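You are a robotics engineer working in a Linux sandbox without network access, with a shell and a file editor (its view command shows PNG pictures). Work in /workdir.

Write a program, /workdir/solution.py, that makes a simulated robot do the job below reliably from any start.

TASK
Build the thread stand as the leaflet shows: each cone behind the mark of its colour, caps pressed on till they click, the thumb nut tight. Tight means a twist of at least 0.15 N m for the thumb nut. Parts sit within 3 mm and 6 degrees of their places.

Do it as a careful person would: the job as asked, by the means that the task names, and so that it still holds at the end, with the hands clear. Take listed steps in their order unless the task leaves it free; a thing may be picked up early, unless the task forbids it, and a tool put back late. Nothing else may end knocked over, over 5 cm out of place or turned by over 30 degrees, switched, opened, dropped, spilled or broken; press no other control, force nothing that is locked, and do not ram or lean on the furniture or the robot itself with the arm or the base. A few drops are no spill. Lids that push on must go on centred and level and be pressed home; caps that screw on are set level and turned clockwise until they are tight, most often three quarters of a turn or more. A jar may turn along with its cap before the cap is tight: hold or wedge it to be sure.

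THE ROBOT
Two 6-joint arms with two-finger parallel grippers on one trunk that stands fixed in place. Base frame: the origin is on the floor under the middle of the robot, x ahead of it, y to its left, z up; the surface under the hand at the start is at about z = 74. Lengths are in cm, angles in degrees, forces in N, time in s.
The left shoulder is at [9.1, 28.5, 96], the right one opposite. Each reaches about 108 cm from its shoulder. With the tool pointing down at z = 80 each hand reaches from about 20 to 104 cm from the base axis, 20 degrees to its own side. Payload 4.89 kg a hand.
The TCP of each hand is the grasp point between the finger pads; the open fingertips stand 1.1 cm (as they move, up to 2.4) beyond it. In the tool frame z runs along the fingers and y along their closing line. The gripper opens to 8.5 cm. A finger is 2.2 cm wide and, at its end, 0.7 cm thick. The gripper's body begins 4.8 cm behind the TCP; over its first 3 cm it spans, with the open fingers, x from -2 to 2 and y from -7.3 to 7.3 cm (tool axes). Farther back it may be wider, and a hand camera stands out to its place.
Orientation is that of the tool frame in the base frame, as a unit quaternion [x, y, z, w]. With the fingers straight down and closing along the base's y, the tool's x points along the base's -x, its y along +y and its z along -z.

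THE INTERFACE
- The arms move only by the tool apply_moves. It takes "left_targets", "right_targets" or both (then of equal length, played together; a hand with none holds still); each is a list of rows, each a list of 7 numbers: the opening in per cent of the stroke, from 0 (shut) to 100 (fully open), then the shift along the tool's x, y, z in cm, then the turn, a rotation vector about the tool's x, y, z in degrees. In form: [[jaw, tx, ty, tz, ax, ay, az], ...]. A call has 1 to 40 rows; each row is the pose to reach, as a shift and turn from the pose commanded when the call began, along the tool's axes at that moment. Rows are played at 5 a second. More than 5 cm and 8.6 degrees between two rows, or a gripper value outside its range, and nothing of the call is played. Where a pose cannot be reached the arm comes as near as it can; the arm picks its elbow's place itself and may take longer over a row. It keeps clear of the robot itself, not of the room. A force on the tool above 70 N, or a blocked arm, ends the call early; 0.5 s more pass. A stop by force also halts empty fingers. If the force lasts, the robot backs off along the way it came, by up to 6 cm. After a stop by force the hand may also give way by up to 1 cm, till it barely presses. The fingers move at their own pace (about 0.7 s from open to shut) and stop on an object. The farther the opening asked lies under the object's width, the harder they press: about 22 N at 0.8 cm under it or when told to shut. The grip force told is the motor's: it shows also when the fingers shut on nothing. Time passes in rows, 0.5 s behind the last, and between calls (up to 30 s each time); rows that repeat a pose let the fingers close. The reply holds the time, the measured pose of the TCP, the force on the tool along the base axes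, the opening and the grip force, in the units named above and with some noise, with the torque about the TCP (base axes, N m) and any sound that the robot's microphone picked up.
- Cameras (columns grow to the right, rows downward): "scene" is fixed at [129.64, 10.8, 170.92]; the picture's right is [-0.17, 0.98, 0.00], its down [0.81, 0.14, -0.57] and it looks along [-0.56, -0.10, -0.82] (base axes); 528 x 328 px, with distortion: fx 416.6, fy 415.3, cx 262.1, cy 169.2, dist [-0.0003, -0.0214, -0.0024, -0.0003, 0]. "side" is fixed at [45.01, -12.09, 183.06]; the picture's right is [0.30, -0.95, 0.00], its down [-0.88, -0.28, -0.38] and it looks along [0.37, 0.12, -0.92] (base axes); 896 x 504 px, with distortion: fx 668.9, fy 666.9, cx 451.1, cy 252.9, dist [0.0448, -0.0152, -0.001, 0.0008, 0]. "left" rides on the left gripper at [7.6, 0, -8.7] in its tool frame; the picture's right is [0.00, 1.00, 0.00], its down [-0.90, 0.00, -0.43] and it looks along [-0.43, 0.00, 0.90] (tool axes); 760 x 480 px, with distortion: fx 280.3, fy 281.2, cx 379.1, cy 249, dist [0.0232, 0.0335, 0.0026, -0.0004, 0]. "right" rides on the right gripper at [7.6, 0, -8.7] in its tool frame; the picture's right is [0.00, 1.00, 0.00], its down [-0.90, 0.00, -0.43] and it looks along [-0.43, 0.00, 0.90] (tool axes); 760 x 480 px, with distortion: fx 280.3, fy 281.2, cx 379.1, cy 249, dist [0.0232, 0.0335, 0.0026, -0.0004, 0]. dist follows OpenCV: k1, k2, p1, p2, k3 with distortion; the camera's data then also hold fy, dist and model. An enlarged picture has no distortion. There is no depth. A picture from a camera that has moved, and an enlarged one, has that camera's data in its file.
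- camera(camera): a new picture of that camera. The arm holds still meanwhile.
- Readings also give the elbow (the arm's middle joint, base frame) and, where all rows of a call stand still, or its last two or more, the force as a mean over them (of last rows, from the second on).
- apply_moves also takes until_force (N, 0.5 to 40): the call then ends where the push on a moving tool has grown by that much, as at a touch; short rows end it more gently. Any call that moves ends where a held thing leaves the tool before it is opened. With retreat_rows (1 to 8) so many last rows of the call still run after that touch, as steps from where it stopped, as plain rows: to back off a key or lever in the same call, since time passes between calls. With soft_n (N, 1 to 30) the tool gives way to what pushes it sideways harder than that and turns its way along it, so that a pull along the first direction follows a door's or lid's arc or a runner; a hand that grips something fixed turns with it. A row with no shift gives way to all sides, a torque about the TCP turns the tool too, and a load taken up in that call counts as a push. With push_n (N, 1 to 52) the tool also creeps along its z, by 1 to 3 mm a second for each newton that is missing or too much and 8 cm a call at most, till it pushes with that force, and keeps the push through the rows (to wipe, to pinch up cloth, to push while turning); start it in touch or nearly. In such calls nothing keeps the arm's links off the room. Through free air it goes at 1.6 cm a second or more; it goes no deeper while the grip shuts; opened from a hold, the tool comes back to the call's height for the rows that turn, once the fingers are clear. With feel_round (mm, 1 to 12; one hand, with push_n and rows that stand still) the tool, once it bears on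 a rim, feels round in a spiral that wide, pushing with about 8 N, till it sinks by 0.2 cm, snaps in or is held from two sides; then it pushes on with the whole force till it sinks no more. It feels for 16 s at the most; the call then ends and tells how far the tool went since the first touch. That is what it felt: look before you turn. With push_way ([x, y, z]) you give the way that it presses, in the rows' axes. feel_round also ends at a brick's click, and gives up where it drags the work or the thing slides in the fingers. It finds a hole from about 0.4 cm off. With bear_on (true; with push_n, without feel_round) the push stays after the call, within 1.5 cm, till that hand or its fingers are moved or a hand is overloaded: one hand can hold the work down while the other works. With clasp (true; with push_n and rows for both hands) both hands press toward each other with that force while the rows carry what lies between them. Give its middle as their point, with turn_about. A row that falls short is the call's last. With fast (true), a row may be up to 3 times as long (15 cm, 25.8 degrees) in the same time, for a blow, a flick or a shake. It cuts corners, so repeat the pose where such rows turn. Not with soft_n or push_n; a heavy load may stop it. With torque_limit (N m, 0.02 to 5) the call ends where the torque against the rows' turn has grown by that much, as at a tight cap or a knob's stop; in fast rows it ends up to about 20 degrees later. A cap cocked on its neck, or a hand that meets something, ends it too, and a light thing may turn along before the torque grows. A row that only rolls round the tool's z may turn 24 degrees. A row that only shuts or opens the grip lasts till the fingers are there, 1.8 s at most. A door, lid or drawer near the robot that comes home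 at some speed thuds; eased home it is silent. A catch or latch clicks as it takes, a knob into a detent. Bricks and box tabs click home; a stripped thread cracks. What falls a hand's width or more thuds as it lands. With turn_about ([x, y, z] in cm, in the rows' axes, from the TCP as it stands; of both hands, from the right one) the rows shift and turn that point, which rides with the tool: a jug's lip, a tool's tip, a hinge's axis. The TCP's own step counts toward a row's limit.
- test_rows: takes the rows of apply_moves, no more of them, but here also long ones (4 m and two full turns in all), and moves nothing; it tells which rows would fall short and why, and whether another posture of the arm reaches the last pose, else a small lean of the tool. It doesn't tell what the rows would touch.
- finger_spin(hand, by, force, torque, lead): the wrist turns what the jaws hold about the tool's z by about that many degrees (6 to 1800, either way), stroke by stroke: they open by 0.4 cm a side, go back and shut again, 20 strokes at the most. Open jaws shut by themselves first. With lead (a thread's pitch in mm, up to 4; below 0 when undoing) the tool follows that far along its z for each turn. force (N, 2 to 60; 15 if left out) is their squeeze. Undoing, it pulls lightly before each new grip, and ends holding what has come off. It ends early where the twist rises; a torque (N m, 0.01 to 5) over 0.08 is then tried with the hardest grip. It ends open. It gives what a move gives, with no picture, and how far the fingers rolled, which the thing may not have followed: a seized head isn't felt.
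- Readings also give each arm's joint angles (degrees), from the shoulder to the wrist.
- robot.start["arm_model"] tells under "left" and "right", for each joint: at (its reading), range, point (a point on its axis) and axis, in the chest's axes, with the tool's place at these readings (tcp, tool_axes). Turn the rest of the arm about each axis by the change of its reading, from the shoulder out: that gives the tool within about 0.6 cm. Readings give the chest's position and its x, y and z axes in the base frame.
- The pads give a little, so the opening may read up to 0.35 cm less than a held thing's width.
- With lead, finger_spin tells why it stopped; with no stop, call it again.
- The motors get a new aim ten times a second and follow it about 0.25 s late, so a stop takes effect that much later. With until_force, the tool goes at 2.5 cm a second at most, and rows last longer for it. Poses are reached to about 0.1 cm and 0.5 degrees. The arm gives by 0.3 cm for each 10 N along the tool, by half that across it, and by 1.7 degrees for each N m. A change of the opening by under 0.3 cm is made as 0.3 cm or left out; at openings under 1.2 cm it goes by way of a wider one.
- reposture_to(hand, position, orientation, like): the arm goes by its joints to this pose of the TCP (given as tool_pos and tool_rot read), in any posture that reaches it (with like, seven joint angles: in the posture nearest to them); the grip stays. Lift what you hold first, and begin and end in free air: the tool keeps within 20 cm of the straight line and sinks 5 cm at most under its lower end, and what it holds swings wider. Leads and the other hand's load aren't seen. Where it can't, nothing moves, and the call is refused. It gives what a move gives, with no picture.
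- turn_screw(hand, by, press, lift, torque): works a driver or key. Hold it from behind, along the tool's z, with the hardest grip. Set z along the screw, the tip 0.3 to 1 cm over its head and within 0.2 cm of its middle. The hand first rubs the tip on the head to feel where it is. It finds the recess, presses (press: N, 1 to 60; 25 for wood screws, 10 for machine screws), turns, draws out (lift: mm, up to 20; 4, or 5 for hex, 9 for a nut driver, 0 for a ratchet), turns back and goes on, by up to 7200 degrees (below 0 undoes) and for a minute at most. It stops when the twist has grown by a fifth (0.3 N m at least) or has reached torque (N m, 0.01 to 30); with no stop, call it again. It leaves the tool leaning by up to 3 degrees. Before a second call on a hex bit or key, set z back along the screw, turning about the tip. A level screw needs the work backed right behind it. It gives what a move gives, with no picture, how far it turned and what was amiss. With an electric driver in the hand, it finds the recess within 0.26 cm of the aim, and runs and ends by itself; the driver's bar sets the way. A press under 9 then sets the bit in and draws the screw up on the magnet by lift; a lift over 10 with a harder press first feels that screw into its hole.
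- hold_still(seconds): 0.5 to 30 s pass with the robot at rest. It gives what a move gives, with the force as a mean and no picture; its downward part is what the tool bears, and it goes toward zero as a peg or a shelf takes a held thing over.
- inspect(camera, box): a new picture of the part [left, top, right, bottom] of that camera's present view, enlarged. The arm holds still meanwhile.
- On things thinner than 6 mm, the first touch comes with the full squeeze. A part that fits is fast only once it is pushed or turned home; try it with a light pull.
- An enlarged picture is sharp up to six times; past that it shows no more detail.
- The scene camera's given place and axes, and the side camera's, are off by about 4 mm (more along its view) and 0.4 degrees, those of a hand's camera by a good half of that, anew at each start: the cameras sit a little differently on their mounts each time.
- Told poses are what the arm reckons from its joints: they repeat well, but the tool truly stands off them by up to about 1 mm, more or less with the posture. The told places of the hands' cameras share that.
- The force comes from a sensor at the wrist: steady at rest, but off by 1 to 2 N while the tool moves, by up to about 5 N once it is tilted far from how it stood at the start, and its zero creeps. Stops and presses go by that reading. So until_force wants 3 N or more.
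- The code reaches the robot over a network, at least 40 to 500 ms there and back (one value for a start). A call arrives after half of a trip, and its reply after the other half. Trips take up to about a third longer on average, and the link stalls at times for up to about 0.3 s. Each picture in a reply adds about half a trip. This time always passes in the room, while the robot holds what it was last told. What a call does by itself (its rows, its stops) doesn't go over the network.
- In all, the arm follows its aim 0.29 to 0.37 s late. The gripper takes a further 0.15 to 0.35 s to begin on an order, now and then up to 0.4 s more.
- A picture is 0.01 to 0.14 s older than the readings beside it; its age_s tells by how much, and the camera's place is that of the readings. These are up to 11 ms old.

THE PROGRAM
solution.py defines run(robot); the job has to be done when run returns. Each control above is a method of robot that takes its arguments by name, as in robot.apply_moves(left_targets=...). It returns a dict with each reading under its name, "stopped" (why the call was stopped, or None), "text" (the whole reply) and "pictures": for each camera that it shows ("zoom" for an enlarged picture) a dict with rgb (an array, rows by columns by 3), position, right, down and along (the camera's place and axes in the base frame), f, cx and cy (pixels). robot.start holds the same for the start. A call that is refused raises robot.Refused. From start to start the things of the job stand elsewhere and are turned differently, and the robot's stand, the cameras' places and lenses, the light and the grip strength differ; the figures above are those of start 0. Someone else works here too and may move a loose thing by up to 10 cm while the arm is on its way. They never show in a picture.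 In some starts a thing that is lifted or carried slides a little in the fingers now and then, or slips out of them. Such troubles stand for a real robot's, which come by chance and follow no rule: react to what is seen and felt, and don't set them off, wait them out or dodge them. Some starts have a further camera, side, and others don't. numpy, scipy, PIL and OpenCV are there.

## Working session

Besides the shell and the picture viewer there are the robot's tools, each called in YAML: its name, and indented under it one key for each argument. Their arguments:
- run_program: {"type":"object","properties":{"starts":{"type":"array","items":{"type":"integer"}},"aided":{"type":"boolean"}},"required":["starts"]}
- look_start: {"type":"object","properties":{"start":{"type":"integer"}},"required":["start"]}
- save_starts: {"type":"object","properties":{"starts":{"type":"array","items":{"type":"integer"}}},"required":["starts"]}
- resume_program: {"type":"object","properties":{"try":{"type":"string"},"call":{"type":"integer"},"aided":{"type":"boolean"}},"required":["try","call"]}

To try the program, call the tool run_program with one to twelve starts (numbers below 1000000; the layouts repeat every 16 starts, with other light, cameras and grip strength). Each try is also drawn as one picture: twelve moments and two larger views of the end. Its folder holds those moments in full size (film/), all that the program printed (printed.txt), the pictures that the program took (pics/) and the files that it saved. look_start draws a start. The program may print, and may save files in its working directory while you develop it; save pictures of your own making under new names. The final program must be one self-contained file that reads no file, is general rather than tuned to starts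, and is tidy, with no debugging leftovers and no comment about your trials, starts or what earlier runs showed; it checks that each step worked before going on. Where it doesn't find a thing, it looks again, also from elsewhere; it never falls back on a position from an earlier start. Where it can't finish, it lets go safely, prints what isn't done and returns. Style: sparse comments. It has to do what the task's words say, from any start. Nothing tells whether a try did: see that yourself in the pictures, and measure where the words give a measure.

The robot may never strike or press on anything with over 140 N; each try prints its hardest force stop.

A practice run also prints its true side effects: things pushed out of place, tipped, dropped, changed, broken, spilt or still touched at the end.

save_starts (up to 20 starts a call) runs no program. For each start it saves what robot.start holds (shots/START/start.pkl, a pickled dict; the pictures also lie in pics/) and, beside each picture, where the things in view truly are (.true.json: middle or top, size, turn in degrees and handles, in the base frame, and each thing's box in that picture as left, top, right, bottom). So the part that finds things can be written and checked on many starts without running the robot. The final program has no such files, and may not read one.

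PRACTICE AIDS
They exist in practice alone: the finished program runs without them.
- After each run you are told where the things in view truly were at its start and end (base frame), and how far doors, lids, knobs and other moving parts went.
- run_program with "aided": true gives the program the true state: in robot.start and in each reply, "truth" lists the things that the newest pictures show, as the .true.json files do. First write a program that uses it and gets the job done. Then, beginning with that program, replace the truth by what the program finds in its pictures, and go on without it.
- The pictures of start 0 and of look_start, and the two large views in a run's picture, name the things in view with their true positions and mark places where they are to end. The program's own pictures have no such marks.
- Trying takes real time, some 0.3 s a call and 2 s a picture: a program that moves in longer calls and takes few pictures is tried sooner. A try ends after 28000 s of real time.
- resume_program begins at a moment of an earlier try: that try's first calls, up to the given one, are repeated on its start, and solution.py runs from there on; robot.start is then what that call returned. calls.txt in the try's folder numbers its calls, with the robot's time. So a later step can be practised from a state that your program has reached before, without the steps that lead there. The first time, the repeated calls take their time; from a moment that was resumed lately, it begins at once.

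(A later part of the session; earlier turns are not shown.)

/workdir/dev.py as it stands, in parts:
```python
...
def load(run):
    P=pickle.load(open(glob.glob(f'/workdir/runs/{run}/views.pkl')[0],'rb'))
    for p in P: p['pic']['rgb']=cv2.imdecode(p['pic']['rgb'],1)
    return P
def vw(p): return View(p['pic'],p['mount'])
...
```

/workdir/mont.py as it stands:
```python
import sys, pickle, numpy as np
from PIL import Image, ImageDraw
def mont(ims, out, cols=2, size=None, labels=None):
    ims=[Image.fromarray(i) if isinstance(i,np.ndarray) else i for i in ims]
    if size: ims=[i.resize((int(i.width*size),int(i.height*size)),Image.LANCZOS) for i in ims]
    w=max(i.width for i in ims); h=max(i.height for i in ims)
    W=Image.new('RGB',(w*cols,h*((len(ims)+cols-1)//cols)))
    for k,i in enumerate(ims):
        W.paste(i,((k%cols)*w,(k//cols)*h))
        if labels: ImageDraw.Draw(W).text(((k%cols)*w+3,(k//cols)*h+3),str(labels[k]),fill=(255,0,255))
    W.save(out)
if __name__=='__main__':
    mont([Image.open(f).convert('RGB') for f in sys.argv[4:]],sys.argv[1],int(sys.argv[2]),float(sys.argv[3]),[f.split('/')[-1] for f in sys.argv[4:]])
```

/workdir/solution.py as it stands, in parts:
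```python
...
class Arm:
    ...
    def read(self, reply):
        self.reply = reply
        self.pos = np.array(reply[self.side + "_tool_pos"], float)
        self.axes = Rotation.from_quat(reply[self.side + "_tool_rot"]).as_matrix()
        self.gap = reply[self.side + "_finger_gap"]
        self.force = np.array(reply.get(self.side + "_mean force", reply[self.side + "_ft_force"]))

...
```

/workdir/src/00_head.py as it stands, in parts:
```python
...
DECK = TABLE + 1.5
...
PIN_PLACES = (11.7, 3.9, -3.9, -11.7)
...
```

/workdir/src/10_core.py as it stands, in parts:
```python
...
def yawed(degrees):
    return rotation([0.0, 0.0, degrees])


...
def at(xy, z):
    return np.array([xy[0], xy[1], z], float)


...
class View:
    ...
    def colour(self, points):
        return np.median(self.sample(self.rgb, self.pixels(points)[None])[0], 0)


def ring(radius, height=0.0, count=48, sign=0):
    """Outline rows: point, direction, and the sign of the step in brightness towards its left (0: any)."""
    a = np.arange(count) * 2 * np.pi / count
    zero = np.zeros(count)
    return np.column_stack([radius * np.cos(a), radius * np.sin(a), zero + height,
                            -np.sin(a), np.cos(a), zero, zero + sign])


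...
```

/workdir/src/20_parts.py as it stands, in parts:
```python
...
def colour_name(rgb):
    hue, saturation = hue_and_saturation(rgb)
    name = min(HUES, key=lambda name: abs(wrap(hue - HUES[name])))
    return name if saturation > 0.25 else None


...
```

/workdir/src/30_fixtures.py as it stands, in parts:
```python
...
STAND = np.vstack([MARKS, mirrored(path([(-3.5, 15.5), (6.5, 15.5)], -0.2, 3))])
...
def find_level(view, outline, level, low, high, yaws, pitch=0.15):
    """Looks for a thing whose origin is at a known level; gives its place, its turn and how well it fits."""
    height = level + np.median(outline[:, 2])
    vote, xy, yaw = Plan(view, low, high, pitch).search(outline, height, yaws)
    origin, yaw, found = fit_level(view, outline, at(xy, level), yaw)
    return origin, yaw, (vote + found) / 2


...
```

```bash
cd /workdir && cat src/60_top.py; cat log_tail.py full.py sab.py drops2.py
```

```text
class Finisher(Builder):
    def locate(self, kind, outline, level):
        """Finds the mast or the guide where it lies; gives its origin and its turn."""
        finds = []
        for shift in ((0, 0), (-5, 0), (0, 12), (0, -12), (8, 0)):
            middle = self.on_stand(-18.0, 0.0, level) + at(shift, 0.0)
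            view = self.overlook(self.right, middle, (12.0, 21.0), 10.0)
            finds += [find_level(view, outline, level + lift, middle - [20, 28, 0], middle + [20, 28, 0], range(0, 360, 2))
                      for lift in ((0.0, 0.7, 1.4) if kind in self.homes else (0.0,))]
            origin, yaw, quality = max(finds, key=lambda find: find[2])
            note("locate", kind, origin, yaw, quality)
            if quality > 0.65:
                break
        if quality < 0.55:
            raise Setback(f"the {kind} was not found")
        return origin, yaw

    def tidy(self, kind, outline, level, spots):
        """Locates the mast or the guide; if it is no longer where it was first seen, lays it back there first."""
        grip = GRIPS[kind]
        origin, yaw = self.locate(kind, outline, level)
        home, home_yaw = self.homes.setdefault(kind, (origin, yaw))
        if apart(origin, home) < 0.8 and abs(wrap(yaw - home_yaw)) < 4.0:
            return origin, yaw
        plans = []
        for arm, spot, turn, lean in itertools.product(self.arms, spots, (0.0, 180.0), (-45, -30, -15, 15, 30, 45)):
            places = [(start + yawed(heading) @ spot, heading + turn) for start, heading in ((origin, yaw), (home, home_yaw))]
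            poses = [gripping(*place, grip.width, lean) for place in places]
            marks = [self.ease(arm, pose, grip.opening, place[0]) for pose, place in zip(poses, places)]
            if None not in marks:
                off_middle = apart(spot, outline.mean(0))
                plans.append((sum(marks) - 0.02 * off_middle - 0.004 * abs(lean - 30), arm, spot, turn, lean, poses[1]))
        if plans:
            _, arm, spot, turn, lean, pose = max(plans, key=lambda plan: plan[0])
            note("lay back", arm.side, spot, turn, lean)
            self.pick_lying(arm, Part(kind, origin), yaw, spot, turn, lean)
            arm.convey(at(arm.pos, CLEAR + 4.0), arm.axes)
            arm.convey(at(pose[0], arm.pos[2]), pose[1])
            arm.probe(raised(pose, -0.3)[0] - arm.pos, 3.0)
            self.release(arm)
        return self.locate(kind, outline, level)

    def best_grip(self, leans, poses):
        """The arm and the lean with the most reach to spare in all the poses that go with a lean."""
        def spare(option):
            arm, lean = option
            return min(min(arm.posture(*pose)[1], 4.0 + arm.posture(*pose)[2]) for pose in poses(lean))

        return max(itertools.product(self.arms, leans), key=spare)

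    def pick_lying(self, arm, part, yaw, spot, turn, lean):
        """Grips a lying part at a spot in its own frame, with the heading turned against its x axis."""
        grip, outline = GRIPS[part.kind], MAST if part.kind == "mast" else GUIDE_MIDDLE
        self.call(arm)
        arm.opening = grip.opening
        pose = gripping(part.origin + yawed(yaw) @ spot, yaw + turn, grip.width, lean)
        arm.move((arm.pos, pose[1]), raised(pose, 8.0))
        if arm.probe(raised(pose, 4.0)[0] - arm.pos, 4.0):
            raise Setback("something is in the way of the hand")
        view = arm.look(placed(outline, part.origin, yawed(yaw))[:, :3], 2.0)
        origin, yaw, found = find_near(view, outline, part.origin, yaw, ((3.0, 0.1), (3.0, 0.1), (0, 1)), (0.2, 0.2, 0.1, 1.0))
        note("take", origin, yaw, found)
        if found < 0.5 or apart(origin, part.origin) > 1.5:
            raise Setback(f"the {part.kind} is no longer in its place")
        goal = origin + yawed(yaw) @ spot
        arm.settle(corner(grip.width, lean), goal + 2.0 * UP, attitude(yaw + turn, lean))
        arm.probe(goal - arm.point(corner(grip.width, lean)), 4.0)
        if (arm.point(corner(grip.width, lean))[2] > goal[2] + 0.7
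                or not arm.take(Part(part.kind, origin, yawed(yaw) @ part.axes))):
            raise Setback(f"the {part.kind} could not be gripped")
        arm.move((arm.pos + 3.0 * UP, arm.axes), pace=1.0)

    def sight_socket(self, arm, socket, attempt):
        """Looks along the held mast at the socket; gives the socket's mouth, or None if that isn't seen."""
        hover = (2.5, 4.5, 3.5)[attempt % 3]
        self.rise(arm, SOCKET_TOP + 1.0)
        axes = self.upright(arm, 180.0 + self.yaw)
        if arm.follow((socket + hover * UP - axes @ arm.held.origin, axes), pace=0.5, until_force=6.0):
            raise Setback("something is in the way of the mast")
        held, share = fit_held(arm.look(), arm, MARGINS[attempt % 2])
        if share < 0.5:
            return None
        arm.held = held
        view = arm.look([socket, socket + (hover + 2.5) * UP], 1.5)
        arm.held, _ = fit_held(view, arm)
        socket, _, quality = find_level(view, SOCKET, SOCKET_TOP, socket - 3.0, socket + 3.0, [self.yaw], 0.04)
        note("socket", socket, quality)
        return socket if quality > 0.45 else None

    def fit_mast(self):
        origin, yaw = self.tidy("mast", MAST, FLOOR + 0.6, [at((x, 0.0), -0.45) for x in range(4, 15, 2)])
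        socket, spot = self.on_stand(SOCKET_BEHIND, 0.0, SOCKET_TOP), np.array([12.8, 0.0, -0.45])
        arm, lean = self.best_grip([45.0], lambda lean: (
            gripping(origin + yawed(yaw) @ spot + 8.0 * UP, yaw + 180.0, 1.2, lean),
            gripping(at(socket, CLEAR + 12.8), self.yaw + 180.0, 1.2, lean - 90.0)))
        mast = Part("mast", origin, np.array([[0.0, 0, 1], [0, -1, 0], [1, 0, 0]]))
        self.pick_lying(arm, mast, yaw, spot, 180.0, lean)
        arm.convey(at(arm.pos, CLEAR + 13.0), arm.axes)
        axes = self.upright(arm, 180.0 + self.yaw)
        arm.convey(self.on_stand(-12.0, 0.0, CLEAR + 1.0) - axes @ arm.held.origin, axes)
        self.carry(arm, socket, axes)
        mouth = self.enter(arm, functools.partial(self.sight_socket, arm, socket), socket, 180.0 + self.yaw, 0.7)
        if not self.lower(arm, at(mouth, SEATS["mast"]), 0.4) and arm.level() > SEATS["mast"] + 1.2:
            raise Setback("the mast sticks in its socket")
        arm.held = None
        arm.grip(3.0)
        arm.move((arm.pos - 7.0 * arm.axes[:, 2], arm.axes), pace=2.0)
        self.uprights.append((SOCKET_BEHIND, 0.0, 0.9, STUD_TOP))
        self.safe_height = STUD_TOP + 2.0

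    def fit_guide(self):
        top, spot = self.on_stand(SOCKET_BEHIND, 0.0, STUD_TOP), 0.25 * UP
        origin, yaw = self.tidy("guide", GUIDE, FLOOR, [spot])
        arm, lean = self.best_grip(np.arange(24.0, 41.0, 2.0), lambda lean: (
            gripping(origin + 8.0 * UP, yaw, 2.2, lean), gripping(top + 2.0 * UP, self.yaw, 2.2, lean)))
        bearing = arm.posture(*gripping(top, self.yaw, 2.2, lean))[0]
        heading = bearing + arm.outward * max(arm.outward * (self.yaw - bearing), 0.0)
        while arm.posture(*gripping(top, heading, 2.2, lean))[2] < 1.5:
            heading += 0.5 * arm.outward
        note("guide grip", arm.side, lean, heading, self.yaw)
        self.pick_lying(arm, Part("guide", origin), yaw, spot, 0.0, lean)
        self.vacated.append(origin - 3.0 * yawed(yaw)[:, 0])
        arm.convey(arm.pos + 5.0 * UP, arm.axes)
        axes = self.upright(arm, heading + 4.0 * arm.outward)
        arm.convey(self.on_stand(-20.0, 0.0, self.safe_height) - axes @ arm.held.origin, axes)
        sight = functools.partial(self.sight, arm, top, heading, 2.8, functools.partial(find_stud, TENON, self.yaw))
        mouth = self.enter(arm, sight, top, heading, 1.75)
        if not self.lower(arm, at(mouth, SEATS["guide"]), 0.3) and arm.level() > SEATS["guide"] + 0.75:
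            raise Setback("the guide sticks on the mast")
        self.release(arm)
        self.uprights += [(0.0, y, 1.0, SEATS["guide"] + 1.3) for y in np.arange(-12.5, 13.0)]

    def set_nut(self):
        seat = self.on_stand(SOCKET_BEHIND - 0.3, 0.0, SEATS["nut"])
        arm = self.fetch("nut", None, seat + 0.7 * UP)
        heading, top = self.approach(arm, "nut", seat + 0.7 * UP)[1], at(seat, STUD_TOP)
        sight = functools.partial(self.sight, arm, top, heading, 3.4, functools.partial(find_stud, CROWN, self.yaw))
        mouth = self.enter(arm, sight, top, heading, 0.3)
        self.release(arm)
        self.stud = self.off_stand(mouth)[:2]

    def tighten_nut(self):
        """Runs the nut down in strokes about the stud, the camera under the hand, as the wrist turns farthest so."""
        shape, seat = SHAPES["nut"], self.on_stand(*self.stud, SEATS["nut"])
        spot = seat + 0.4 * UP

        def pose(heading, rise=0.0):
            return gripping(spot + rise * UP, heading, shape.width, -42.0)

        def wind(end):
            start = angles(arm.axes)[0] % 360.0
            arm.move(*[pose(heading) for heading in np.linspace(start, end, int(abs(end - start) / 7.5) + 2)[1:]])

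        ranges = {arm: [h for h in self.yaw + np.arange(105.0, 256.0) if arm.reaches(*pose(h, 2.0))] for arm in self.arms}
        arm = max(ranges, key=lambda arm: len(ranges[arm]))
        if len(ranges[arm]) < 50:
            raise GiveUp("the nut is out of reach")
        low, high = ranges[arm][0], ranges[arm][-1]
        middle = (low + high) / 2
        self.call(arm)
        arm.opening = shape.opening
        arm.move(pose(middle, 5.0))
        if arm.probe(-5.0 * UP, 5.0):
            raise Setback("something is in the way at the nut")
        twist, turned, firm = 0.0, 0.0, 0
        for stroke in itertools.count():
            testing = twist > TIGHT / 2
            wind(middle + 20.0 if testing else high)
            rest = arm.twist(spot) if testing else None
            arm.grip(0.0)
            if abs(arm.gap - shape.width) > 0.35:
                raise Setback("the nut is not between the fingers")
            # On a tight nut the twist swells and sinks as the pads slip over its flats.
            for turn in [5.0] * 8 if testing else [high - low - 7.0 * (stroke % 4)]:
                arm.swing(spot, -turn)
                twist, turned = arm.twist(spot), turned + turn
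                if testing and twist - rest > TIGHT + 0.04:
                    break
            # The sensor's zero depends on the pose, so it is read again with the fingers open.
            arm.grip(shape.opening)
            twist -= arm.twist(spot)
            note("twist", stroke, testing, twist)
            if testing and twist > TIGHT:
                firm += 1
                if firm >= 2 and self.sits(arm, "nut", seat, 0.25):
                    return
            if firm == 6 or turned > 15 * 360.0:
                raise GiveUp("the nut does not get down tight")


class Job(Finisher):
    def steps(self):
        stacking = [(f"the {kind} on pin {index + 1}", functools.partial(self.thread_on, kind, index))
                    for kind in ("cup", "holder", "cone", "cap") for index in (0, 3, 1, 2)]
        return [("finding the parts", self.prepare), *stacking, ("the mast", self.fit_mast),
                ("the thread guide", self.fit_guide), ("the thumb nut", self.set_nut),
                ("tightening the thumb nut", self.tighten_nut)]

    def prepare(self):
        for arm in self.arms:
            arm.calibrate()
        for arm in self.arms:
            self.park(arm)
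        self.locate_stand()
        self.survey()

    def put_back(self, arm):
        """Returns the held part to where it was taken, by the way that it came."""
        self.rise(arm)
        pos, axes = arm.route[0]
        arm.move(*(arm.route[:0:-1] or [(at(pos, arm.pos[2]), axes)]), pace=3.0)
        arm.probe(pos - 0.5 * UP - arm.pos, 4.0)
        self.release(arm)

    def let_go(self):
        for arm in self.arms:
            if arm.holds():
                self.put_back(arm)
            elif arm.held and arm.held.kind in SHAPES:
                self.fallen.append((arm.held.kind, arm.held.colour, arm.point(arm.held.origin)))
            arm.held = None
            if arm.pos[2] < self.safe_height + 1.0:
                arm.grip(max(arm.opening, arm.gap + 1.2))
            self.park(arm)

    def attempt(self, step):
        for self.retries in range(6):
            try:
                if self.retries:
                    self.let_go()
                    self.locate_stand()
                    while self.fallen:
                        self.retrieve(*self.fallen.pop())
                    self.survey()
                return step()
            except Setback as setback:
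                print(f"Trying again: {setback}.")
                note("SETBACK", setback)
        raise GiveUp("six attempts failed")


def run(robot):
    job = Job(robot)
    steps = job.steps()
    try:
        while steps:
            note("=====", steps[0][0])
            job.attempt(steps[0][1])
            steps.pop(0)
            checkpoint(job, str(len(steps)))
    except (GiveUp, robot.Refused) as reason:
        print(f"Stopped: {reason}. Not done: {', '.join(name for name, _ in steps)}.")
    try:
        job.let_go()
    except (Setback, robot.Refused) as reason:
        print(f"The hands are not clear: {reason}.")
    if not steps:
        print("The thread stand is built.")


import pickle as _pk
_LOG=open('log.txt','w'); _PICS=[]
np.set_printoptions(precision=2,suppress=True,linewidth=200)
def note(*a):
    a=[np.round(x,0) if isinstance(x,tuple) else x for x in a]
    _LOG.write(' '.join(('%.2f'%x if isinstance(x,float) else str(x)) for x in a)+'\n'); _LOG.flush()
_read=Arm.read
def _rd(self,reply):
    _read(self,reply)
    import sys as _s
    f=_s._getframe(1); names=[]
    while f and len(names)<4:
        if f.f_code.co_name not in ('send','follow'): names.append(f.f_code.co_name)
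        f=f.f_back
    extra=[l[:160] for l in reply['text'].split('\n') if not l.startswith(('left_','right_','chest','clock','left joints','right joints'))]
    extra=[('TOUCH' if 'changed by as much' in l else l) for l in extra]
    note('  .',reply['clock'],self.side[0],'<'.join(names[:3]),self.pos,np.round(angles(self.axes),1),'g',self.gap,'F',np.round(self.force,1),'T',reply[self.side+'_wrist_torque'][2],'q7',reply[self.side+'_joint angles'][6],*extra)
Arm.read=_rd
_look=Arm.look
def _lk(self,*a,**k):
    import sys as _s
    v=_look(self,*a,**k)
    who=_s._getframe(1).f_code.co_name
    note('  PIC',len(_PICS),self.side,who)
    _PICS.append(dict(who=who,side=self.side,pos=self.pos,axes=self.axes,gap=self.gap,mount=self.mount.copy(),pic=v.picture,held=self.held and Part(self.held.kind,self.held.origin.copy(),self.held.axes.copy(),self.held.colour)))
    T=self.robot.last.get('truth'); _PICS[-1]['truth']=T; _PICS[-1]['call']=self.robot.n
    if T and self.held:
        T=T['things'] if isinstance(T,dict) else T
        h=self.held; ax=self.axes@h.axes
        c=self.point(h.origin)+ax@({'mast':[0,0,9.85],'guide':[-2.35,0,.7]}.get(h.kind) or [0,0,SHAPES[h.kind].height/2])
        t=min(T,key=lambda t:np.linalg.norm(np.array(t['centre'])-c))
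        note('TRUE',h.kind,t['name'].split()[-1],(np.array(t['centre'])-c)@yawed(angles(self.axes)[0]),t['tilt'],'believed tilt',float(np.degrees(np.arccos(min(1,ax[2,2])))))
    return v
Arm.look=_lk
_vi=View.__init__
def _v(self,picture,*a,**k):
    _vi(self,picture,*a,**k); self.picture=picture
View.__init__=_v
def dump():
    out=[]
    for p in _PICS:
        q=dict(p); q['pic']={k:(v if k!='rgb' else cv2.imencode('.jpg',v,[1,95])[1]) for k,v in p['pic'].items()}
        if q['held'] is not None and not isinstance(q['held'],(tuple,np.ndarray)): q['held']=dict(vars(q['held']))
        out.append(q)
    _pk.dump(out,open('views.pkl','wb'))
class Counted:
    def __init__(s,r,n=0): s.r=r; s.n=n; s.start=r.start; s.Refused=r.Refused
    def __getattr__(s,k):
        f=getattr(s.r,k)
        def g(**kw):
            s.n+=1; s.last=f(**kw); return s.last
        return g
def _plain(o):
    if isinstance(o,Part): return ('__part',o.kind,o.origin,o.axes,o.colour)
    if isinstance(o,list): return [_plain(x) for x in o]
    return o
def _rich(o):
    if isinstance(o,tuple) and len(o) and isinstance(o[0],str) and o[0]=='__part': return Part(*o[1:])
    if isinstance(o,list): return [_rich(x) for x in o]
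    return o
def checkpoint(job,name):
    st={k:_plain(v) for k,v in vars(job).items() if k not in('robot','arms','left','right')}
    arms=[{k:_plain(v) for k,v in vars(a).items() if k not in('robot','reply')} for a in job.arms]
    for a in arms: a['lens']=dict(a['lens'],rgb=None)
    _pk.dump((st,arms,job.robot.n),open(f'ck_{name}.pkl','wb')); note('CHECKPOINT',name,job.robot.n)
def restore(robot,blob,cls):
    import base64
    st,arms,n=_pk.loads(base64.b64decode(blob)); robot=Counted(robot,n)
    job=cls.__new__(cls); vars(job).update({k:_rich(v) for k,v in st.items()}); job.robot=robot; job.arms=[]
    for d in arms:
        a=Arm.__new__(Arm); vars(a).update({k:_rich(v) for k,v in d.items()}); a.robot=robot; a.lens['rgb']=np.zeros((480,760,3),np.uint8); job.arms.append(a)
    job.arms=job.left,job.right=tuple(job.arms)
    return job
def guarded(f):
    def run(robot):
        import traceback
        try: f(robot)
        except Exception: print(traceback.format_exc()[-700:]); note(traceback.format_exc())
        dump()
    return run
_run=run
@guarded
def run(robot): _run(Counted(robot))

import random as _rnd
_send=Arm.send
_SAB={'p':0.0,'n':0}
def _sd(self,rows,**o):
    import sys as _s
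    f=_s._getframe(1); names=[]
    while f: names.append(f.f_code.co_name); f=f.f_back
    if self.held and self.held.kind in SHAPES and 'carry' in names and 'rise' not in names and 'sight' in names and len(rows)>5 and _rnd.random()<_SAB['p'] and _SAB['n']>0:
        _SAB['n']-=1; k=_rnd.randrange(0,len(rows)-2); g=GRIPS[self.held.kind]
        rows=[[r[0] if i<k else g.width+.6,*r[1:]] for i,r in enumerate(rows[:k+5])]
        _send(self,rows,**o); note('SABOTAGE',self.held.kind,self.held.colour,self.point(self.held.origin))
        _send(self,[[self.opening,0,0,0,0,0,0]]*2)
        return 'the held thing left the tool'
    return _send(self,rows,**o)
Arm.send=_sd
def _tr(job):
    T=_PICS[-1]['truth']; return T['things'] if isinstance(T,dict) else T
@guarded
def run(robot):
    job=Job(Counted(robot)); job.prepare(); _rnd.seed(int(job.origin[1]*1000)+1); _SAB.update(p=1,n=99)
    cols=list(range(4)); _rnd.shuffle(cols); res=[]
    for kind in ('cup','holder','cone','cap','holder','cone','cap','cup','nut','cone'):
        index=cols.pop() if kind=='cone' else _rnd.randrange(4)
        seat=job.on_stand(0,PIN_PLACES[index],SEATS[kind] if kind!='nut' else SEATS['cap'])
        note('=====',kind)
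        try:
            arm=job.fetch(kind,job.colours[index] if kind=='cone' else None,seat)
            job.sight(arm,at(seat,PIN_TOP),job.approach(arm,kind,seat)[1],4.,find_pin,0)
        except Setback as e: note('SETBACK',e)
        for k in range(2):
            try:
                job.let_go(); job.locate_stand()
                while job.fallen:
                    f=job.fallen.pop(); job.retrieve(*f); p=job.loose[-1]
                    T=[t for t in _tr(job) if apart(t['centre'],p.origin)<1.5]
                    note('RETRIEVED',kind,p.origin,[(t['name'],t['tilt']) for t in T]); res.append(kind+'+')
                break
            except Setback as e: note('FAILED',e); res.append(kind+'-')
    job.let_go(); print(*res)
```

```bash
cd /workdir && cat > clean.sh <<'EOF'
#!/bin/bash
# final build: no dev lines
cd /workdir; cat src/[0-9]*.py | grep -v -E '^\s*(note|checkpoint)\(' > solution.py
python3 - <<'P'
s=open('/workdir/solution.py').read().rstrip()+'\n'
open('/workdir/solution.py','w').write(s)
P
python3 -m py_compile solution.py; python3 -m pyflakes solution.py 2>/dev/null; awk 'length>125{print FILENAME": "FNR": "length}' solution.py; wc solution.py
EOF
chmod +x clean.sh; ./clean.sh; cat lg.sh ctx.sh dev.py ed.py; ls runs/029_start219 runs/029_start217
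```

```text
solution.py: 278: 128
solution.py: 292: 126
solution.py: 315: 126
solution.py: 417: 129
solution.py: 454: 129
solution.py: 558: 126
solution.py: 724: 126
solution.py: 1198: 126
solution.py: 1384: 126
solution.py: 1417: 127
 1607 10133 82205 solution.py
#!/bin/bash
# lg.sh run [tail n]
sed 's/<run<run//; s/<run//; s/q7 \([-0-9]*\)\.[0-9]*/q\1/; s/  */ /g' /workdir/runs/$1/log.txt | tail -${2:-40} | cut -c1-${3:-170}
#!/bin/bash
# ctx.sh run pattern before after
sed 's/<run<run//; s/<run//; s/<attempt//; s/q7 \([-0-9]*\)\.[0-9]*/q\1/; s/  */ /g; s/; the commanded.*//' /workdir/runs/$1/log.txt | grep -B${3:-4} -A${4:-0} -- "$2" | cut -c1-${5:-160}
import pickle, json, glob, sys, time
import numpy as np, cv2
from scipy.spatial.transform import Rotation
from mont import mont
np.set_printoptions(precision=3,suppress=True,linewidth=200)
for f in sorted(glob.glob('/workdir/src/[0-8]*.py')): exec(compile(open(f).read(),f,'exec'))
def draw(view,outlines,img=None,gain=1.0,scale=1):
    img=np.uint8(np.clip(255*(view.rgb/255)**gain,0,255)) if img is None else img
    img=cv2.resize(img,None,fx=scale,fy=scale,interpolation=cv2.INTER_CUBIC) if scale!=1 else img.copy()
    for k,o in enumerate(outlines):
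        for u,v in (view.pixels(np.atleast_2d(o)[:,:3])+.5)*scale-.5:
            if abs(u)<5000 and abs(v)<5000: cv2.circle(img,(int(round(u*16)),int(round(v*16))),16,[(255,0,255),(0,255,255),(255,0,0),(255,255,0)][k%4],-1,cv2.LINE_AA,4)
    return img
def load(run):
    P=pickle.load(open(glob.glob(f'/workdir/runs/{run}/views.pkl')[0],'rb'))
    for p in P: p['pic']['rgb']=cv2.imdecode(p['pic']['rgb'],1)
    return P
def vw(p): return View(p['pic'],p['mount'])
def truth(s):
    t=json.load(open(f'/workdir/shots/{s%16}/pics/000_scene.true.json'))['things']
    for c in ('right','left','side'):
        for a in json.load(open(f'/workdir/shots/{s%16}/pics/000_{c}.true.json'))['things']:
            if not any(a['centre']==b['centre'] for b in t): t.append(a)
    return t
def note(*a): print(*a)
class FakeArm:
    point=Arm.point; covers=Arm.covers; local=Arm.local
    def __init__(s,p):
        s.pos,s.axes,s.gap=p['pos'],p['axes'],p['gap']; h=p['held']
        s.held=Part(h['kind'],h['origin'],h['axes'],h['colour']) if h else None
def sub(f,a,b,n=1):
    f='/workdir/src/'+f if '/' not in f else f
    s=open(f).read(); assert a in s,(f,a); open(f,'w').write(s.replace(a,b,n))
def cut(f,a,b,new):
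    f='/workdir/src/'+f if '/' not in f else f
    s=open(f).read(); i=s.index(a); j=s.index(b,i) if b else len(s); open(f,'w').write(s[:i]+new+s[j:])
runs/029_start217:
calls.txt
film
film.png
log.txt
pics
printed.txt
solution.py
views.pkl

runs/029_start219:
calls.txt
film
film.png
log.txt
pics
printed.txt
solution.py
views.pkl
```

```bash
cd /workdir && grep -n -v '^  \.' runs/029_start219/log.txt | grep -v PIC | cut -c1-170 | tail -75
```

```text
261:===== holder
273:SABOTAGE holder None [80.51  7.57 86.64]
275:SETBACK the left arm was stopped: the held thing left the tool
282:seek holder 0.69 [81.34  5.72 76.21] [-1.    0.01 -0.08]
285:near holder 0.57 [81.04  5.86 75.76] [-0.96  0.16 -0.21] 74.30
286:regrasp left 0 70 [171. -32.] [69.17 27.23 74.37] [-75.  70.]
291:hover 0.59 [-0.05 -0.07 -0.38] [-0.98  0.17 -0.08] 74.00
303:seek holder 0.80 [79.32 17.65 75.65] [-0.02  0.02  1.  ]
306:near holder 0.80 [79.3  17.68 75.78] [-0.02  0.    1.  ] 74.26
307:RETRIEVED holder [79.31 17.68 74.4 ] [('cone holder', 0)]
308:===== cone
327:SABOTAGE cone blue [80.58 -2.31 86.73]
329:SETBACK the left arm was stopped: the held thing left the tool
335:seek cone 0.53 [79.57 12.36 78.06] [-0.63 -0.09  0.77]
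339:near cone 0.67 [79.55 13.23 76.52] [-0.92  0.36  0.13] 73.70
340:regrasp left 340 80 [156.  -2.] [69.17 27.23 74.37] [-75.  80.]
344:hover 0.69 [ 0.18 -0.1  -0.61] [-0.92  0.37  0.14] 73.68
358:seek cone 0.90 [69.18 27.55 78.39] [ 0.   -0.02  1.  ]
361:near cone 0.74 [69.23 27.47 77.87] [ 0.01 -0.02  1.  ] 74.32
362:RETRIEVED cone [69.21 27.52 74.4 ] [('cone holder', 0), ('blue overlocker cone', 0)]
363:===== cap
374:SABOTAGE cap None [80.51  7.57 86.48]
376:SETBACK the left arm was stopped: the held thing left the tool
383:seek cap 0.80 [82.5  16.55 75.77] [-0.01  0.29  0.96]
386:near cap 0.63 [82.49 16.5  75.87] [-0.01  0.31  0.95] 74.42
387:regrasp left 60 -10 [149. -20.] [88.37 27.55 74.4 ] [105. -10.]
391:hover 0.41 [-0.19  0.07  0.3 ] [-0.09  0.38  0.92] 74.49
402:seek cap 0.97 [88.58 27.59 74.97] [-0.   -0.01  1.  ]
405:near cap 0.69 [88.36 27.59 75.89] [0.03 0.   1.  ] 74.85
406:RETRIEVED cap [88.56 27.55 74.4 ] []
407:===== cup
419:SABOTAGE cup None [ 83.15 -18.02  86.5 ]
421:SETBACK the right arm was stopped: the held thing left the tool
427:seek cup 0.85 [ 80.29 -24.37  74.52] [ 0.02 -0.    1.  ]
430:near cup 0.91 [ 80.42 -24.29  74.5 ] [-0. -0.  1.] 73.78
431:RETRIEVED cup [ 80.23 -24.33  74.4 ] [('cone cup', 0)]
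432:===== nut
445:SABOTAGE nut None [73.17 24.92 86.57]
447:SETBACK the left arm was stopped: the held thing left the tool
454:seek nut 0.71 [75.07 29.73 74.22] [-0. -0. -1.]
457:near nut 0.61 [75.04 29.51 74.96] [ 0.   -0.07 -1.  ] 74.06
458:regrasp left 180 150 [ 90. -34.] [69.05 35.13 74.34] [-165.   55.]
462:hover 0.45 [-0.03 -0.22 -0.11] [ 0.01 -0.01 -1.  ] 74.26
470:seek nut 0.74 [75.09 29.46 74.31] [ 0.01  0.01 -1.  ]
473:near nut 0.60 [75.15 29.38 74.88] [ 0.01 -0.07 -1.  ] 73.97
474:regrasp left 230 140 [ 40. -42.] [69.05 35.13 74.34] [180.  45.]
478:hover 0.51 [-0.18 -0.15 -0.05] [ 0. -0. -1.] 74.34
486:seek nut 0.72 [74.49 29.45 74.18] [ 0.01 -0.01 -1.  ]
489:near nut 0.51 [74.73 29.37 75.05] [ 0.33 -0.13 -0.94] 73.81
490:regrasp left 160 -130 [157.  29.] [69.05 35.13 74.34] [ 30. -35.]
494:hover 0.70 [-0.14  0.01 -0.28] [-0.01 -0.   -1.  ] 74.45
500:FAILED the left arm did not get to its place
503:FAILED the left arm did not get to its place
504:===== cone
517:SABOTAGE cone yellow [83.01  4.56 86.6 ]
519:SETBACK the right arm was stopped: the held thing left the tool
522:FAILED the left arm did not get to its place
525:FAILED the left arm did not get to its place
528:Traceback (most recent call last):
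529:  File "solution.py", line 1706, in run
530:    try: f(robot)
531:         ~^^^^^^^
532:  File "solution.py", line 1749, in run
533:    job.let_go(); print(*res)
534:    ~~~~~~~~~~^^
535:  File "solution.py", line 1587, in let_go
536:    self.put_back(arm)
537:    ~~~~~~~~~~~~~^^^^^
538:  File "solution.py", line 1580, in put_back
539:    arm.move(*(arm.route[:0:-1] or [(at(pos, arm.pos[2]), axes)]), pace=3.0)
540:    ~~~~~~~~^^^^^^^^^^^^^^^^^^^^^^^^^^^^^^^^^^^^^^^^^^^^^^^^^^^^^^^^^^^^^^^^
541:  File "solution.py", line 773, in move
542:    raise Setback(f"the {self.side} arm did not get to its place")
543:<run_path>.Setback: the left arm did not get to its place
544:
```

```bash
cd /workdir && sed -n '490,503p' runs/029_start219/log.txt | cut -c1-330; grep -n -v '^  \.' runs/029_start219/log.txt | grep -v PIC | cut -c1-170 | head -100
```

```text
regrasp left 160 -130 [157.  29.] [69.05 35.13 74.34] [ 30. -35.]
  . 896.00 l _sd<move<stand_up [75.54 28.91 94.59] [156.5  29.3] g 4.19 F [-0.7  0.5 -0.2] T -0.03 q7 -17.10
  . 902.80 l _sd<probe<stand_up [75.48 28.94 80.3 ] [156.4  29.4] g 4.19 F [-0.6  0.8  0.3] T 0.01 q7 -17.20
  PIC 96 left stand_up
hover 0.70 [-0.14  0.01 -0.28] [-0.01 -0.   -1.  ] 74.45
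  . 904.60 l _sd<move<settle [75.58 28.97 80.29] [156.4  50. ] g 4.19 F [-0.4  0.7 -0.2] T 0.00 q7 -12.60
  . 906.90 l _sd<probe<stand_up [75.46 28.86 77.02] [156.4  50.2] g 4.19 F [-0.4  0.8  0.2] T 0.03 q7 -12.50
  . 909.10 l _sd<grip<take [75.54 28.91 77.08] [156.5  50.3] g 2.68 F [-0.8  0.5  2. ] T 0.01 q7 -12.50
  . 910.60 l _sd<move<stand_up [75.39 28.99 82.84] [156.6  49.8] g 2.68 F [-0.7  0.9 -1.2] T 0.00 q7 -12.70 left hand out of reach, approached as far as the arm can: row 4 (row 4: joint 3 at its end (1 is at the shoulder); short by 2.0 cm and 0.0 degrees)
  . 911.80 l _sd<move<stand_up [75.19 29.03 84.71] [156.4  49.7] g 2.68 F [-0.5  0.6 -1.1] T -0.02 q7 -12.70 left hand out of reach, approached as far as the arm can: row 2 (row 2: joint 3 at its end (1 is at the shoulder); short by 2.0 cm and 0.0 degrees)
FAILED the left arm did not get to its place
  . 912.90 l _sd<move<rise [74.98 29.04 86.87] [156.3  49.5] g 2.68 F [-0.3  0.6 -1.5] T -0.01 q7 -12.80 left hand out of reach, approached as far as the arm can: row 2 (row 2: joint 3 at its end (1 is at the shoulder); short by 0.8 cm and 0.0 degrees)
  . 914.20 l _sd<move<rise [74.9  29.13 87.9 ] [156.3  49.3] g 2.68 F [-0.8  0.7 -1. ] T -0.03 q7 -12.90 left hand out of reach, approached as far as the arm can: row 2 (row 2: joint 3 at its end (1 is at the shoulder); short by 1.1 cm and 0.0 degrees)
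FAILED the left arm did not get to its place
14:===== cup
27:SABOTAGE cup None [ 80.4  -20.39  86.58]
29:SETBACK the right arm was stopped: the held thing left the tool
35:seek cup 0.69 [ 81.62 -30.44  74.91] [-0.  0.  1.]
38:near cup 0.83 [ 81.69 -30.35  74.91] [-0. -0.  1.] 74.21
39:RETRIEVED cup [ 81.65 -30.35  74.4 ] [('cone cup', 0)]
40:===== holder
52:SABOTAGE holder None [83.12  5.2  86.43]
54:SETBACK the left arm was stopped: the held thing left the tool
61:seek holder 0.37 [92.63 19.68 75.48] [ 0.94 -0.33  0.09]
64:near holder 0.00 [92.79 19.81 75.24] [ 0.94 -0.27  0.21] 73.46
65:seek holder 0.28 [76.48  5.28 75.8 ] [ 0.77  0.63 -0.1 ]
66:seek holder 0.25 [82.82 27.31 76.02] [-1.   -0.07  0.01]
70:seek holder 0.44 [76.28  3.97 75.94] [-0.95 -0.    0.32]
74:near holder 0.17 [75.18  3.97 76.01] [0.97 0.04 0.25] 74.19
75:seek holder 0.34 [76.35  8.15 75.99] [-0.95 -0.04  0.3 ]
76:seek holder 0.34 [77.13 15.27 76.31] [-0.02  0.84  0.54]
80:seek holder 0.37 [72.4  15.24 76.28] [-0.01  0.84  0.54]
84:near holder 0.00 [72.35 15.06 76.41] [-0.    0.9   0.43] 74.42
85:seek holder 0.27 [66.09 -4.21 74.86] [ 0.97  0.03 -0.23]
86:seek holder 0.25 [68.22 15.2  76.24] [-0.01  0.84  0.54]
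89:seek holder 0.01 [87.15 -2.7  77.75] [-0.01 -0.    1.  ]
90:seek holder 0.00 [87.18  5.19 77.62] [0.02 0.03 1.  ]
91:seek holder 0.00 [ 87.13 -10.44  77.7 ] [0. 0. 1.]
94:seek holder 0.44 [65.62  4.85 76.08] [-0.98 -0.04  0.18]
97:near holder 0.11 [65.68  4.71 76.14] [-0.98 -0.17 -0.1 ] 74.79
98:seek holder 0.41 [75.22  8.55 75.53] [1.   0.04 0.03]
101:near holder 0.03 [74.86  8.27 75.66] [-0.1   0.98 -0.17] 74.25
102:seek holder 0.16 [59.35 38.6  76.06] [-0.94 -0.01  0.33]
106:seek holder 0.01 [87.07 -2.57 77.77] [ 0. -0.  1.]
107:seek holder 0.01 [ 87.01 -10.34  77.75] [-0.   -0.07  1.  ]
108:seek holder 0.00 [87.13  5.16 77.7 ] [0. 0. 1.]
111:seek holder 0.02 [ 87.19 -10.41  77.74] [-0. -0.  1.]
112:seek holder 0.00 [87.13  5.16 77.7 ] [0. 0. 1.]
113:seek holder 0.00 [87.13 -2.64 77.7 ] [0. 0. 1.]
114:FAILED no holder could be found and stood up
118:===== cone
129:SABOTAGE cone green [ 83.01 -10.18  86.63]
131:SETBACK the right arm was stopped: the held thing left the tool
143:seek cone 0.74 [ 81.66 -15.61  76.98] [ 0.94 -0.05  0.33]
146:near cone 0.70 [ 81.67 -15.58  77.19] [ 0.94 -0.04  0.34] 73.76
147:regrasp right 0 70 [-2. -0.] [ 89.25 -46.87  74.22] [60. 70.]
151:hover 0.43 [ 0.36  0.04 -0.1 ] [ 0.9  -0.03  0.44] 73.95
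164:seek cone 0.97 [ 89.38 -46.84  78.1 ] [-0.01 -0.01  1.  ]
167:near cone 0.75 [ 89.36 -46.84  77.75] [ 0.01 -0.01  1.  ] 74.22
168:RETRIEVED cone [ 89.27 -46.81  74.4 ] [('green overlocker cone', 0)]
169:===== cap
181:SABOTAGE cap None [80.06 18.2  86.63]
183:SETBACK the left arm was stopped: the held thing left the tool
190:seek cap 0.39 [75.96  3.52 75.71] [-0.85  0.5  -0.16]
193:near cap 0.64 [76.15  3.34 75.23] [-0.01 -0.74 -0.68] 73.96
194:regrasp right 10 90 [-91. -43.] [ 78.8  -40.15  74.35] [60. 70.]
199:hover 0.07 [ 0.19  0.76 -0.25] [-0.07 -0.72 -0.69] 74.05
212:seek cap 0.16 [ 72.24 -19.64  75.98] [-0.97 -0.24  0.02]
213:seek cap 0.00 [87.1   5.17 84.2 ] [0. 0. 1.]
214:seek cap 0.00 [87.1  -2.63 84.2 ] [0. 0. 1.]
217:seek cap 0.16 [ 65.29 -18.27  76.13] [-0.98 -0.17  0.08]
218:seek cap 0.00 [87.1   5.17 84.2 ] [0. 0. 1.]
219:seek cap 0.00 [87.1  -2.63 84.2 ] [0. 0. 1.]
222:seek cap 0.12 [ 80.02 -17.36  75.37] [-0.9  -0.33 -0.3 ]
223:seek cap 0.00 [87.1   5.17 84.2 ] [0. 0. 1.]
224:seek cap 0.00 [87.1  -2.63 84.2 ] [0. 0. 1.]
227:seek cap 0.49 [81.42  4.92 76.15] [0.23 0.9  0.36]
231:near cap 0.14 [81.81  4.01 75.62] [-0.91  0.03 -0.41] 74.45
232:seek cap 0.39 [58.19  5.17 75.57] [-0.48 -0.87 -0.14]
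235:near cap 0.00 [58.55  6.1  75.44] [0.51 0.86 0.05] 73.79
236:seek cap 0.18 [72.24 14.64 76.24] [-0.17  0.87  0.46]
240:seek cap 0.51 [74.97  6.17 75.52] [-0.54 -0.83 -0.14]
244:near cap 0.00 [74.43  6.96 75.08] [-0.62 -0.67 -0.41] 73.91
245:seek cap 0.21 [81.8   5.58 75.75] [-0.98  0.    0.18]
246:seek cap 0.16 [76.32 14.74 76.24] [0.13 0.89 0.44]
249:seek cap 0.23 [61.54  4.05 75.74] [-0.74  0.65 -0.16]
250:seek cap 0.12 [80.97  6.28 76.36] [-0.81  0.45  0.37]
251:seek cap 0.00 [87.1   5.17 84.2 ] [0. 0. 1.]
254:seek cap 0.33 [76.91  3.11 75.84] [-0.74  0.65 -0.16]
255:seek cap 0.19 [81.99  4.32 76.14] [-0.98 -0.06  0.2 ]
256:seek cap 0.00 [86.7   5.21 84.29] [0.13 0.01 0.99]
257:FAILED no cap could be found and stood up
261:===== holder
273:SABOTAGE holder None [80.51  7.57 86.64]
275:SETBACK the left arm was stopped: the held thing left the tool
282:seek holder 0.69 [81.34  5.72 76.21] [-1.    0.01 -0.08]
285:near holder 0.57 [81.04  5.86 75.76] [-0.96  0.16 -0.21] 74.30
286:regrasp left 0 70 [171. -32.] [69.17 27.23 74.37] [-75.  70.]
291:hover 0.59 [-0.05 -0.07 -0.38] [-0.98  0.17 -0.08] 74.00
303:seek holder 0.80 [79.32 17.65 75.65] [-0.02  0.02  1.  ]
306:near holder 0.80 [79.3  17.68 75.78] [-0.02  0.    1.  ] 74.26
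307:RETRIEVED holder [79.31 17.68 74.4 ] [('cone holder', 0)]
308:===== cone
327:SABOTAGE cone blue [80.58 -2.31 86.73]
329:SETBACK the left arm was stopped: the held thing left the tool
335:seek cone 0.53 [79.57 12.36 78.06] [-0.63 -0.09  0.77]
339:near cone 0.67 [79.55 13.23 76.52] [-0.92  0.36  0.13] 73.70
340:regrasp left 340 80 [156.  -2.] [69.17 27.23 74.37] [-75.  80.]
344:hover 0.69 [ 0.18 -0.1  -0.61] [-0.92  0.37  0.14] 73.68
358:seek cone 0.90 [69.18 27.55 78.39] [ 0.   -0.02  1.  ]
361:near cone 0.74 [69.23 27.47 77.87] [ 0.01 -0.02  1.  ] 74.32
362:RETRIEVED cone [69.21 27.52 74.4 ] [('cone holder', 0), ('blue overlocker cone', 0)]
363:===== cap
374:SABOTAGE cap None [80.51  7.57 86.48]
```

```bash
cd /workdir && grep -n -v '^  \.' runs/029_start217/log.txt | cut -c1-170 | tail -90
```

```text
30:  PIC 7 right overlook
33:  PIC 8 left overlook
34:seek cup 0.91 [80.93 11.56 75.75] [ 0.03 -0.31  0.95]
36:  PIC 9 left overlook
37:near cup 0.84 [81.03 11.48 75.66] [ 0.   -0.29  0.96] 74.15
38:regrasp left 320 20 [-87.   3.] [78.31 24.37 74.37] [15. 20.]
42:  PIC 10 left stand_up
43:hover 0.90 [-0.02 -0.02 -0.04] [ 0.01 -0.28  0.96] 74.29
54:  PIC 11 left overlook
55:seek cup 0.84 [78.34 24.42 75.03] [-0.08  0.05  1.  ]
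57:  PIC 12 left overlook
58:near cup 0.89 [78.4  24.41 74.92] [-0. -0.  1.] 74.20
59:RETRIEVED cup [78.37 24.42 74.4 ] [('cone cup', 0)]
60:===== holder
63:  PIC 13 right overlook
66:  PIC 14 right pick
72:SABOTAGE holder None [ 80.73 -24.93  86.64]
74:SETBACK the right arm was stopped: the held thing left the tool
77:  PIC 15 right overlook
79:  PIC 16 right overlook
80:seek holder 0.18 [75.18 -5.12 76.61] [-0.98 -0.09  0.17]
81:seek holder 0.00 [87.34  5.68 77.7 ] [0. 0. 1.]
82:seek holder 0.00 [87.33 -2.04 77.68] [-0.02 -0.01  1.  ]
84:  PIC 17 right overlook
85:seek holder 0.00 [87.3  -9.86 77.68] [-0.02 -0.01  1.  ]
86:seek holder 0.00 [87.34  5.68 77.7 ] [0. 0. 1.]
87:seek holder 0.00 [87.34 -2.1  77.71] [-0. -0.  1.]
89:  PIC 18 right overlook
90:seek holder 0.15 [ 76.54 -19.19  76.24] [0.97 0.08 0.23]
91:seek holder 0.00 [87.34  5.68 77.7 ] [0. 0. 1.]
92:seek holder 0.00 [87.33 -2.12 77.7 ] [0. 0. 1.]
94:  PIC 19 right overlook
95:seek holder 0.29 [73.77 -4.17 75.99] [-0.96  0.1   0.26]
96:seek holder 0.01 [87.28 -1.97 77.71] [-0.01 -0.03  1.  ]
97:seek holder 0.01 [ 87.5  -10.15  77.67] [-0.03 -0.    1.  ]
99:  PIC 20 right overlook
100:seek holder 0.36 [ 65.67 -13.58  75.94] [-0.98 -0.09  0.18]
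102:  PIC 21 right overlook
103:near holder 0.08 [ 65.85 -13.52  76.02] [-1.    0.04  0.03] 74.47
104:seek holder 0.32 [67.18 -8.19 76.69] [-0.97 -0.09  0.22]
105:seek holder 0.00 [87.34  5.68 77.7 ] [0. 0. 1.]
108:  PIC 22 left overlook
109:seek holder 0.01 [87.23 -2.02 77.64] [0.   0.01 1.  ]
110:seek holder 0.00 [87.36  5.55 77.78] [-0.04 -0.    1.  ]
111:seek holder 0.00 [87.32 -9.92 77.7 ] [0. 0. 1.]
113:  PIC 23 left overlook
114:seek holder 0.38 [59.33 35.   76.03] [0.08 0.98 0.19]
116:  PIC 24 left overlook
117:near holder 0.00 [59.46 34.89 76.1 ] [0.01 0.97 0.24] 74.29
118:seek holder 0.32 [59.22 45.02 76.03] [-0.94 -0.    0.35]
119:seek holder 0.29 [59.32 15.94 76.04] [-0.94 -0.    0.35]
120:FAILED no holder could be found and stood up
123:  PIC 25 right overlook
124:===== cone
126:  PIC 26 right overlook
129:  PIC 27 right pick
135:SABOTAGE cone yellow [80.71  5.18 86.52]
137:SETBACK the right arm was stopped: the held thing left the tool
140:  PIC 28 right overlook
143:  PIC 29 left overlook
144:seek cone 0.51 [ 80.02 -14.    77.35] [ 0.97  0.09 -0.21]
147:  PIC 30 right overlook
148:near cone 0.63 [ 79.71 -14.24  76.85] [-0.5  -0.85  0.17] 73.90
149:regrasp right 0 40 [-120.  -40.] [ 88.68 -30.57  74.4 ] [60. 40.]
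152:  PIC 31 right stand_up
153:hover 0.64 [ 0.3   0.13 -0.3 ] [-0.5  -0.85  0.16] 74.02
165:  PIC 32 right overlook
166:seek cone 0.77 [ 88.75 -30.56  78.41] [-0.01  0.    1.  ]
168:  PIC 33 right overlook
169:near cone 0.58 [ 88.95 -30.47  77.89] [-0.05 -0.02  1.  ] 74.28
170:RETRIEVED cone [ 89.11 -30.41  74.4 ] [('yellow overlocker cone', 0)]
171:===== cap
173:  PIC 34 right overlook
176:  PIC 35 right pick
183:SABOTAGE cap None [83.15 -9.91 86.73]
185:SETBACK the right arm was stopped: the held thing left the tool
188:  PIC 36 right overlook
191:  PIC 37 left overlook
194:  PIC 38 right overlook
195:Traceback (most recent call last):
196:  File "solution.py", line 1706, in run
197:    try: f(robot)
198:         ~^^^^^^^
199:  File "solution.py", line 1742, in run
200:    job.let_go(); job.locate_stand()
201:                  ~~~~~~~~~~~~~~~~^^
202:  File "solution.py", line 1004, in locate_stand
203:    raise GiveUp("the stand with its four marks was not found")
204:<run_path>.GiveUp: the stand with its four marks was not found
205:
```

```bash
cd /workdir && cat mont.py; cat > q1.py <<'EOF'
from dev import *
P=load('029_start217')
ims=[np.uint8(P[k]['pic']['rgb']) for k in (36,37,16,17)]
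ims=[cv2.resize(i,(760,480)) for i in ims]
out=np.vstack([np.hstack(ims[:2]),np.hstack(ims[2:])])
cv2.imwrite('o.png',out[...,::-1])
for k in (36,37,38):
    v=vw(P[k]); y=(-6,8,-20)[k-36]; middle=np.array([84.0,y,DECK])
    o,yaw,q=find_level(v,STAND,DECK,middle-[16,34,0],middle+[24,34,0],np.arange(-20,20.5))
    print(o,yaw,q,[colour_name(v.colour(at(o+yawed(yaw)@[-3.75,yy,0],DECK)+ring(.3)[:,:3])) for yy in PIN_PLACES])
EOF
python3 q1.py
```

```text
import sys, pickle, numpy as np
from PIL import Image, ImageDraw
def mont(ims, out, cols=2, size=None, labels=None):
    ims=[Image.fromarray(i) if isinstance(i,np.ndarray) else i for i in ims]
    if size: ims=[i.resize((int(i.width*size),int(i.height*size)),Image.LANCZOS) for i in ims]
    w=max(i.width for i in ims); h=max(i.height for i in ims)
    W=Image.new('RGB',(w*cols,h*((len(ims)+cols-1)//cols)))
    for k,i in enumerate(ims):
        W.paste(i,((k%cols)*w,(k//cols)*h))
        if labels: ImageDraw.Draw(W).text(((k%cols)*w+3,(k//cols)*h+3),str(labels[k]),fill=(255,0,255))
    W.save(out)
if __name__=='__main__':
    mont([Image.open(f).convert('RGB') for f in sys.argv[4:]],sys.argv[1],int(sys.argv[2]),float(sys.argv[3]),[f.split('/')[-1] for f in sys.argv[4:]])
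[87.316 -6.023 75.521] 0.0176649126589122 0.7081808 ['yellow', 'red', None, 'blue']
[87.428 -5.781 75.495] 0.05843528982297494 0.7623124 ['yellow', 'red', None, 'blue']
[87.36  -5.983 75.516] -0.0533706172719674 0.67373914 ['yellow', 'red', None, 'blue']
```

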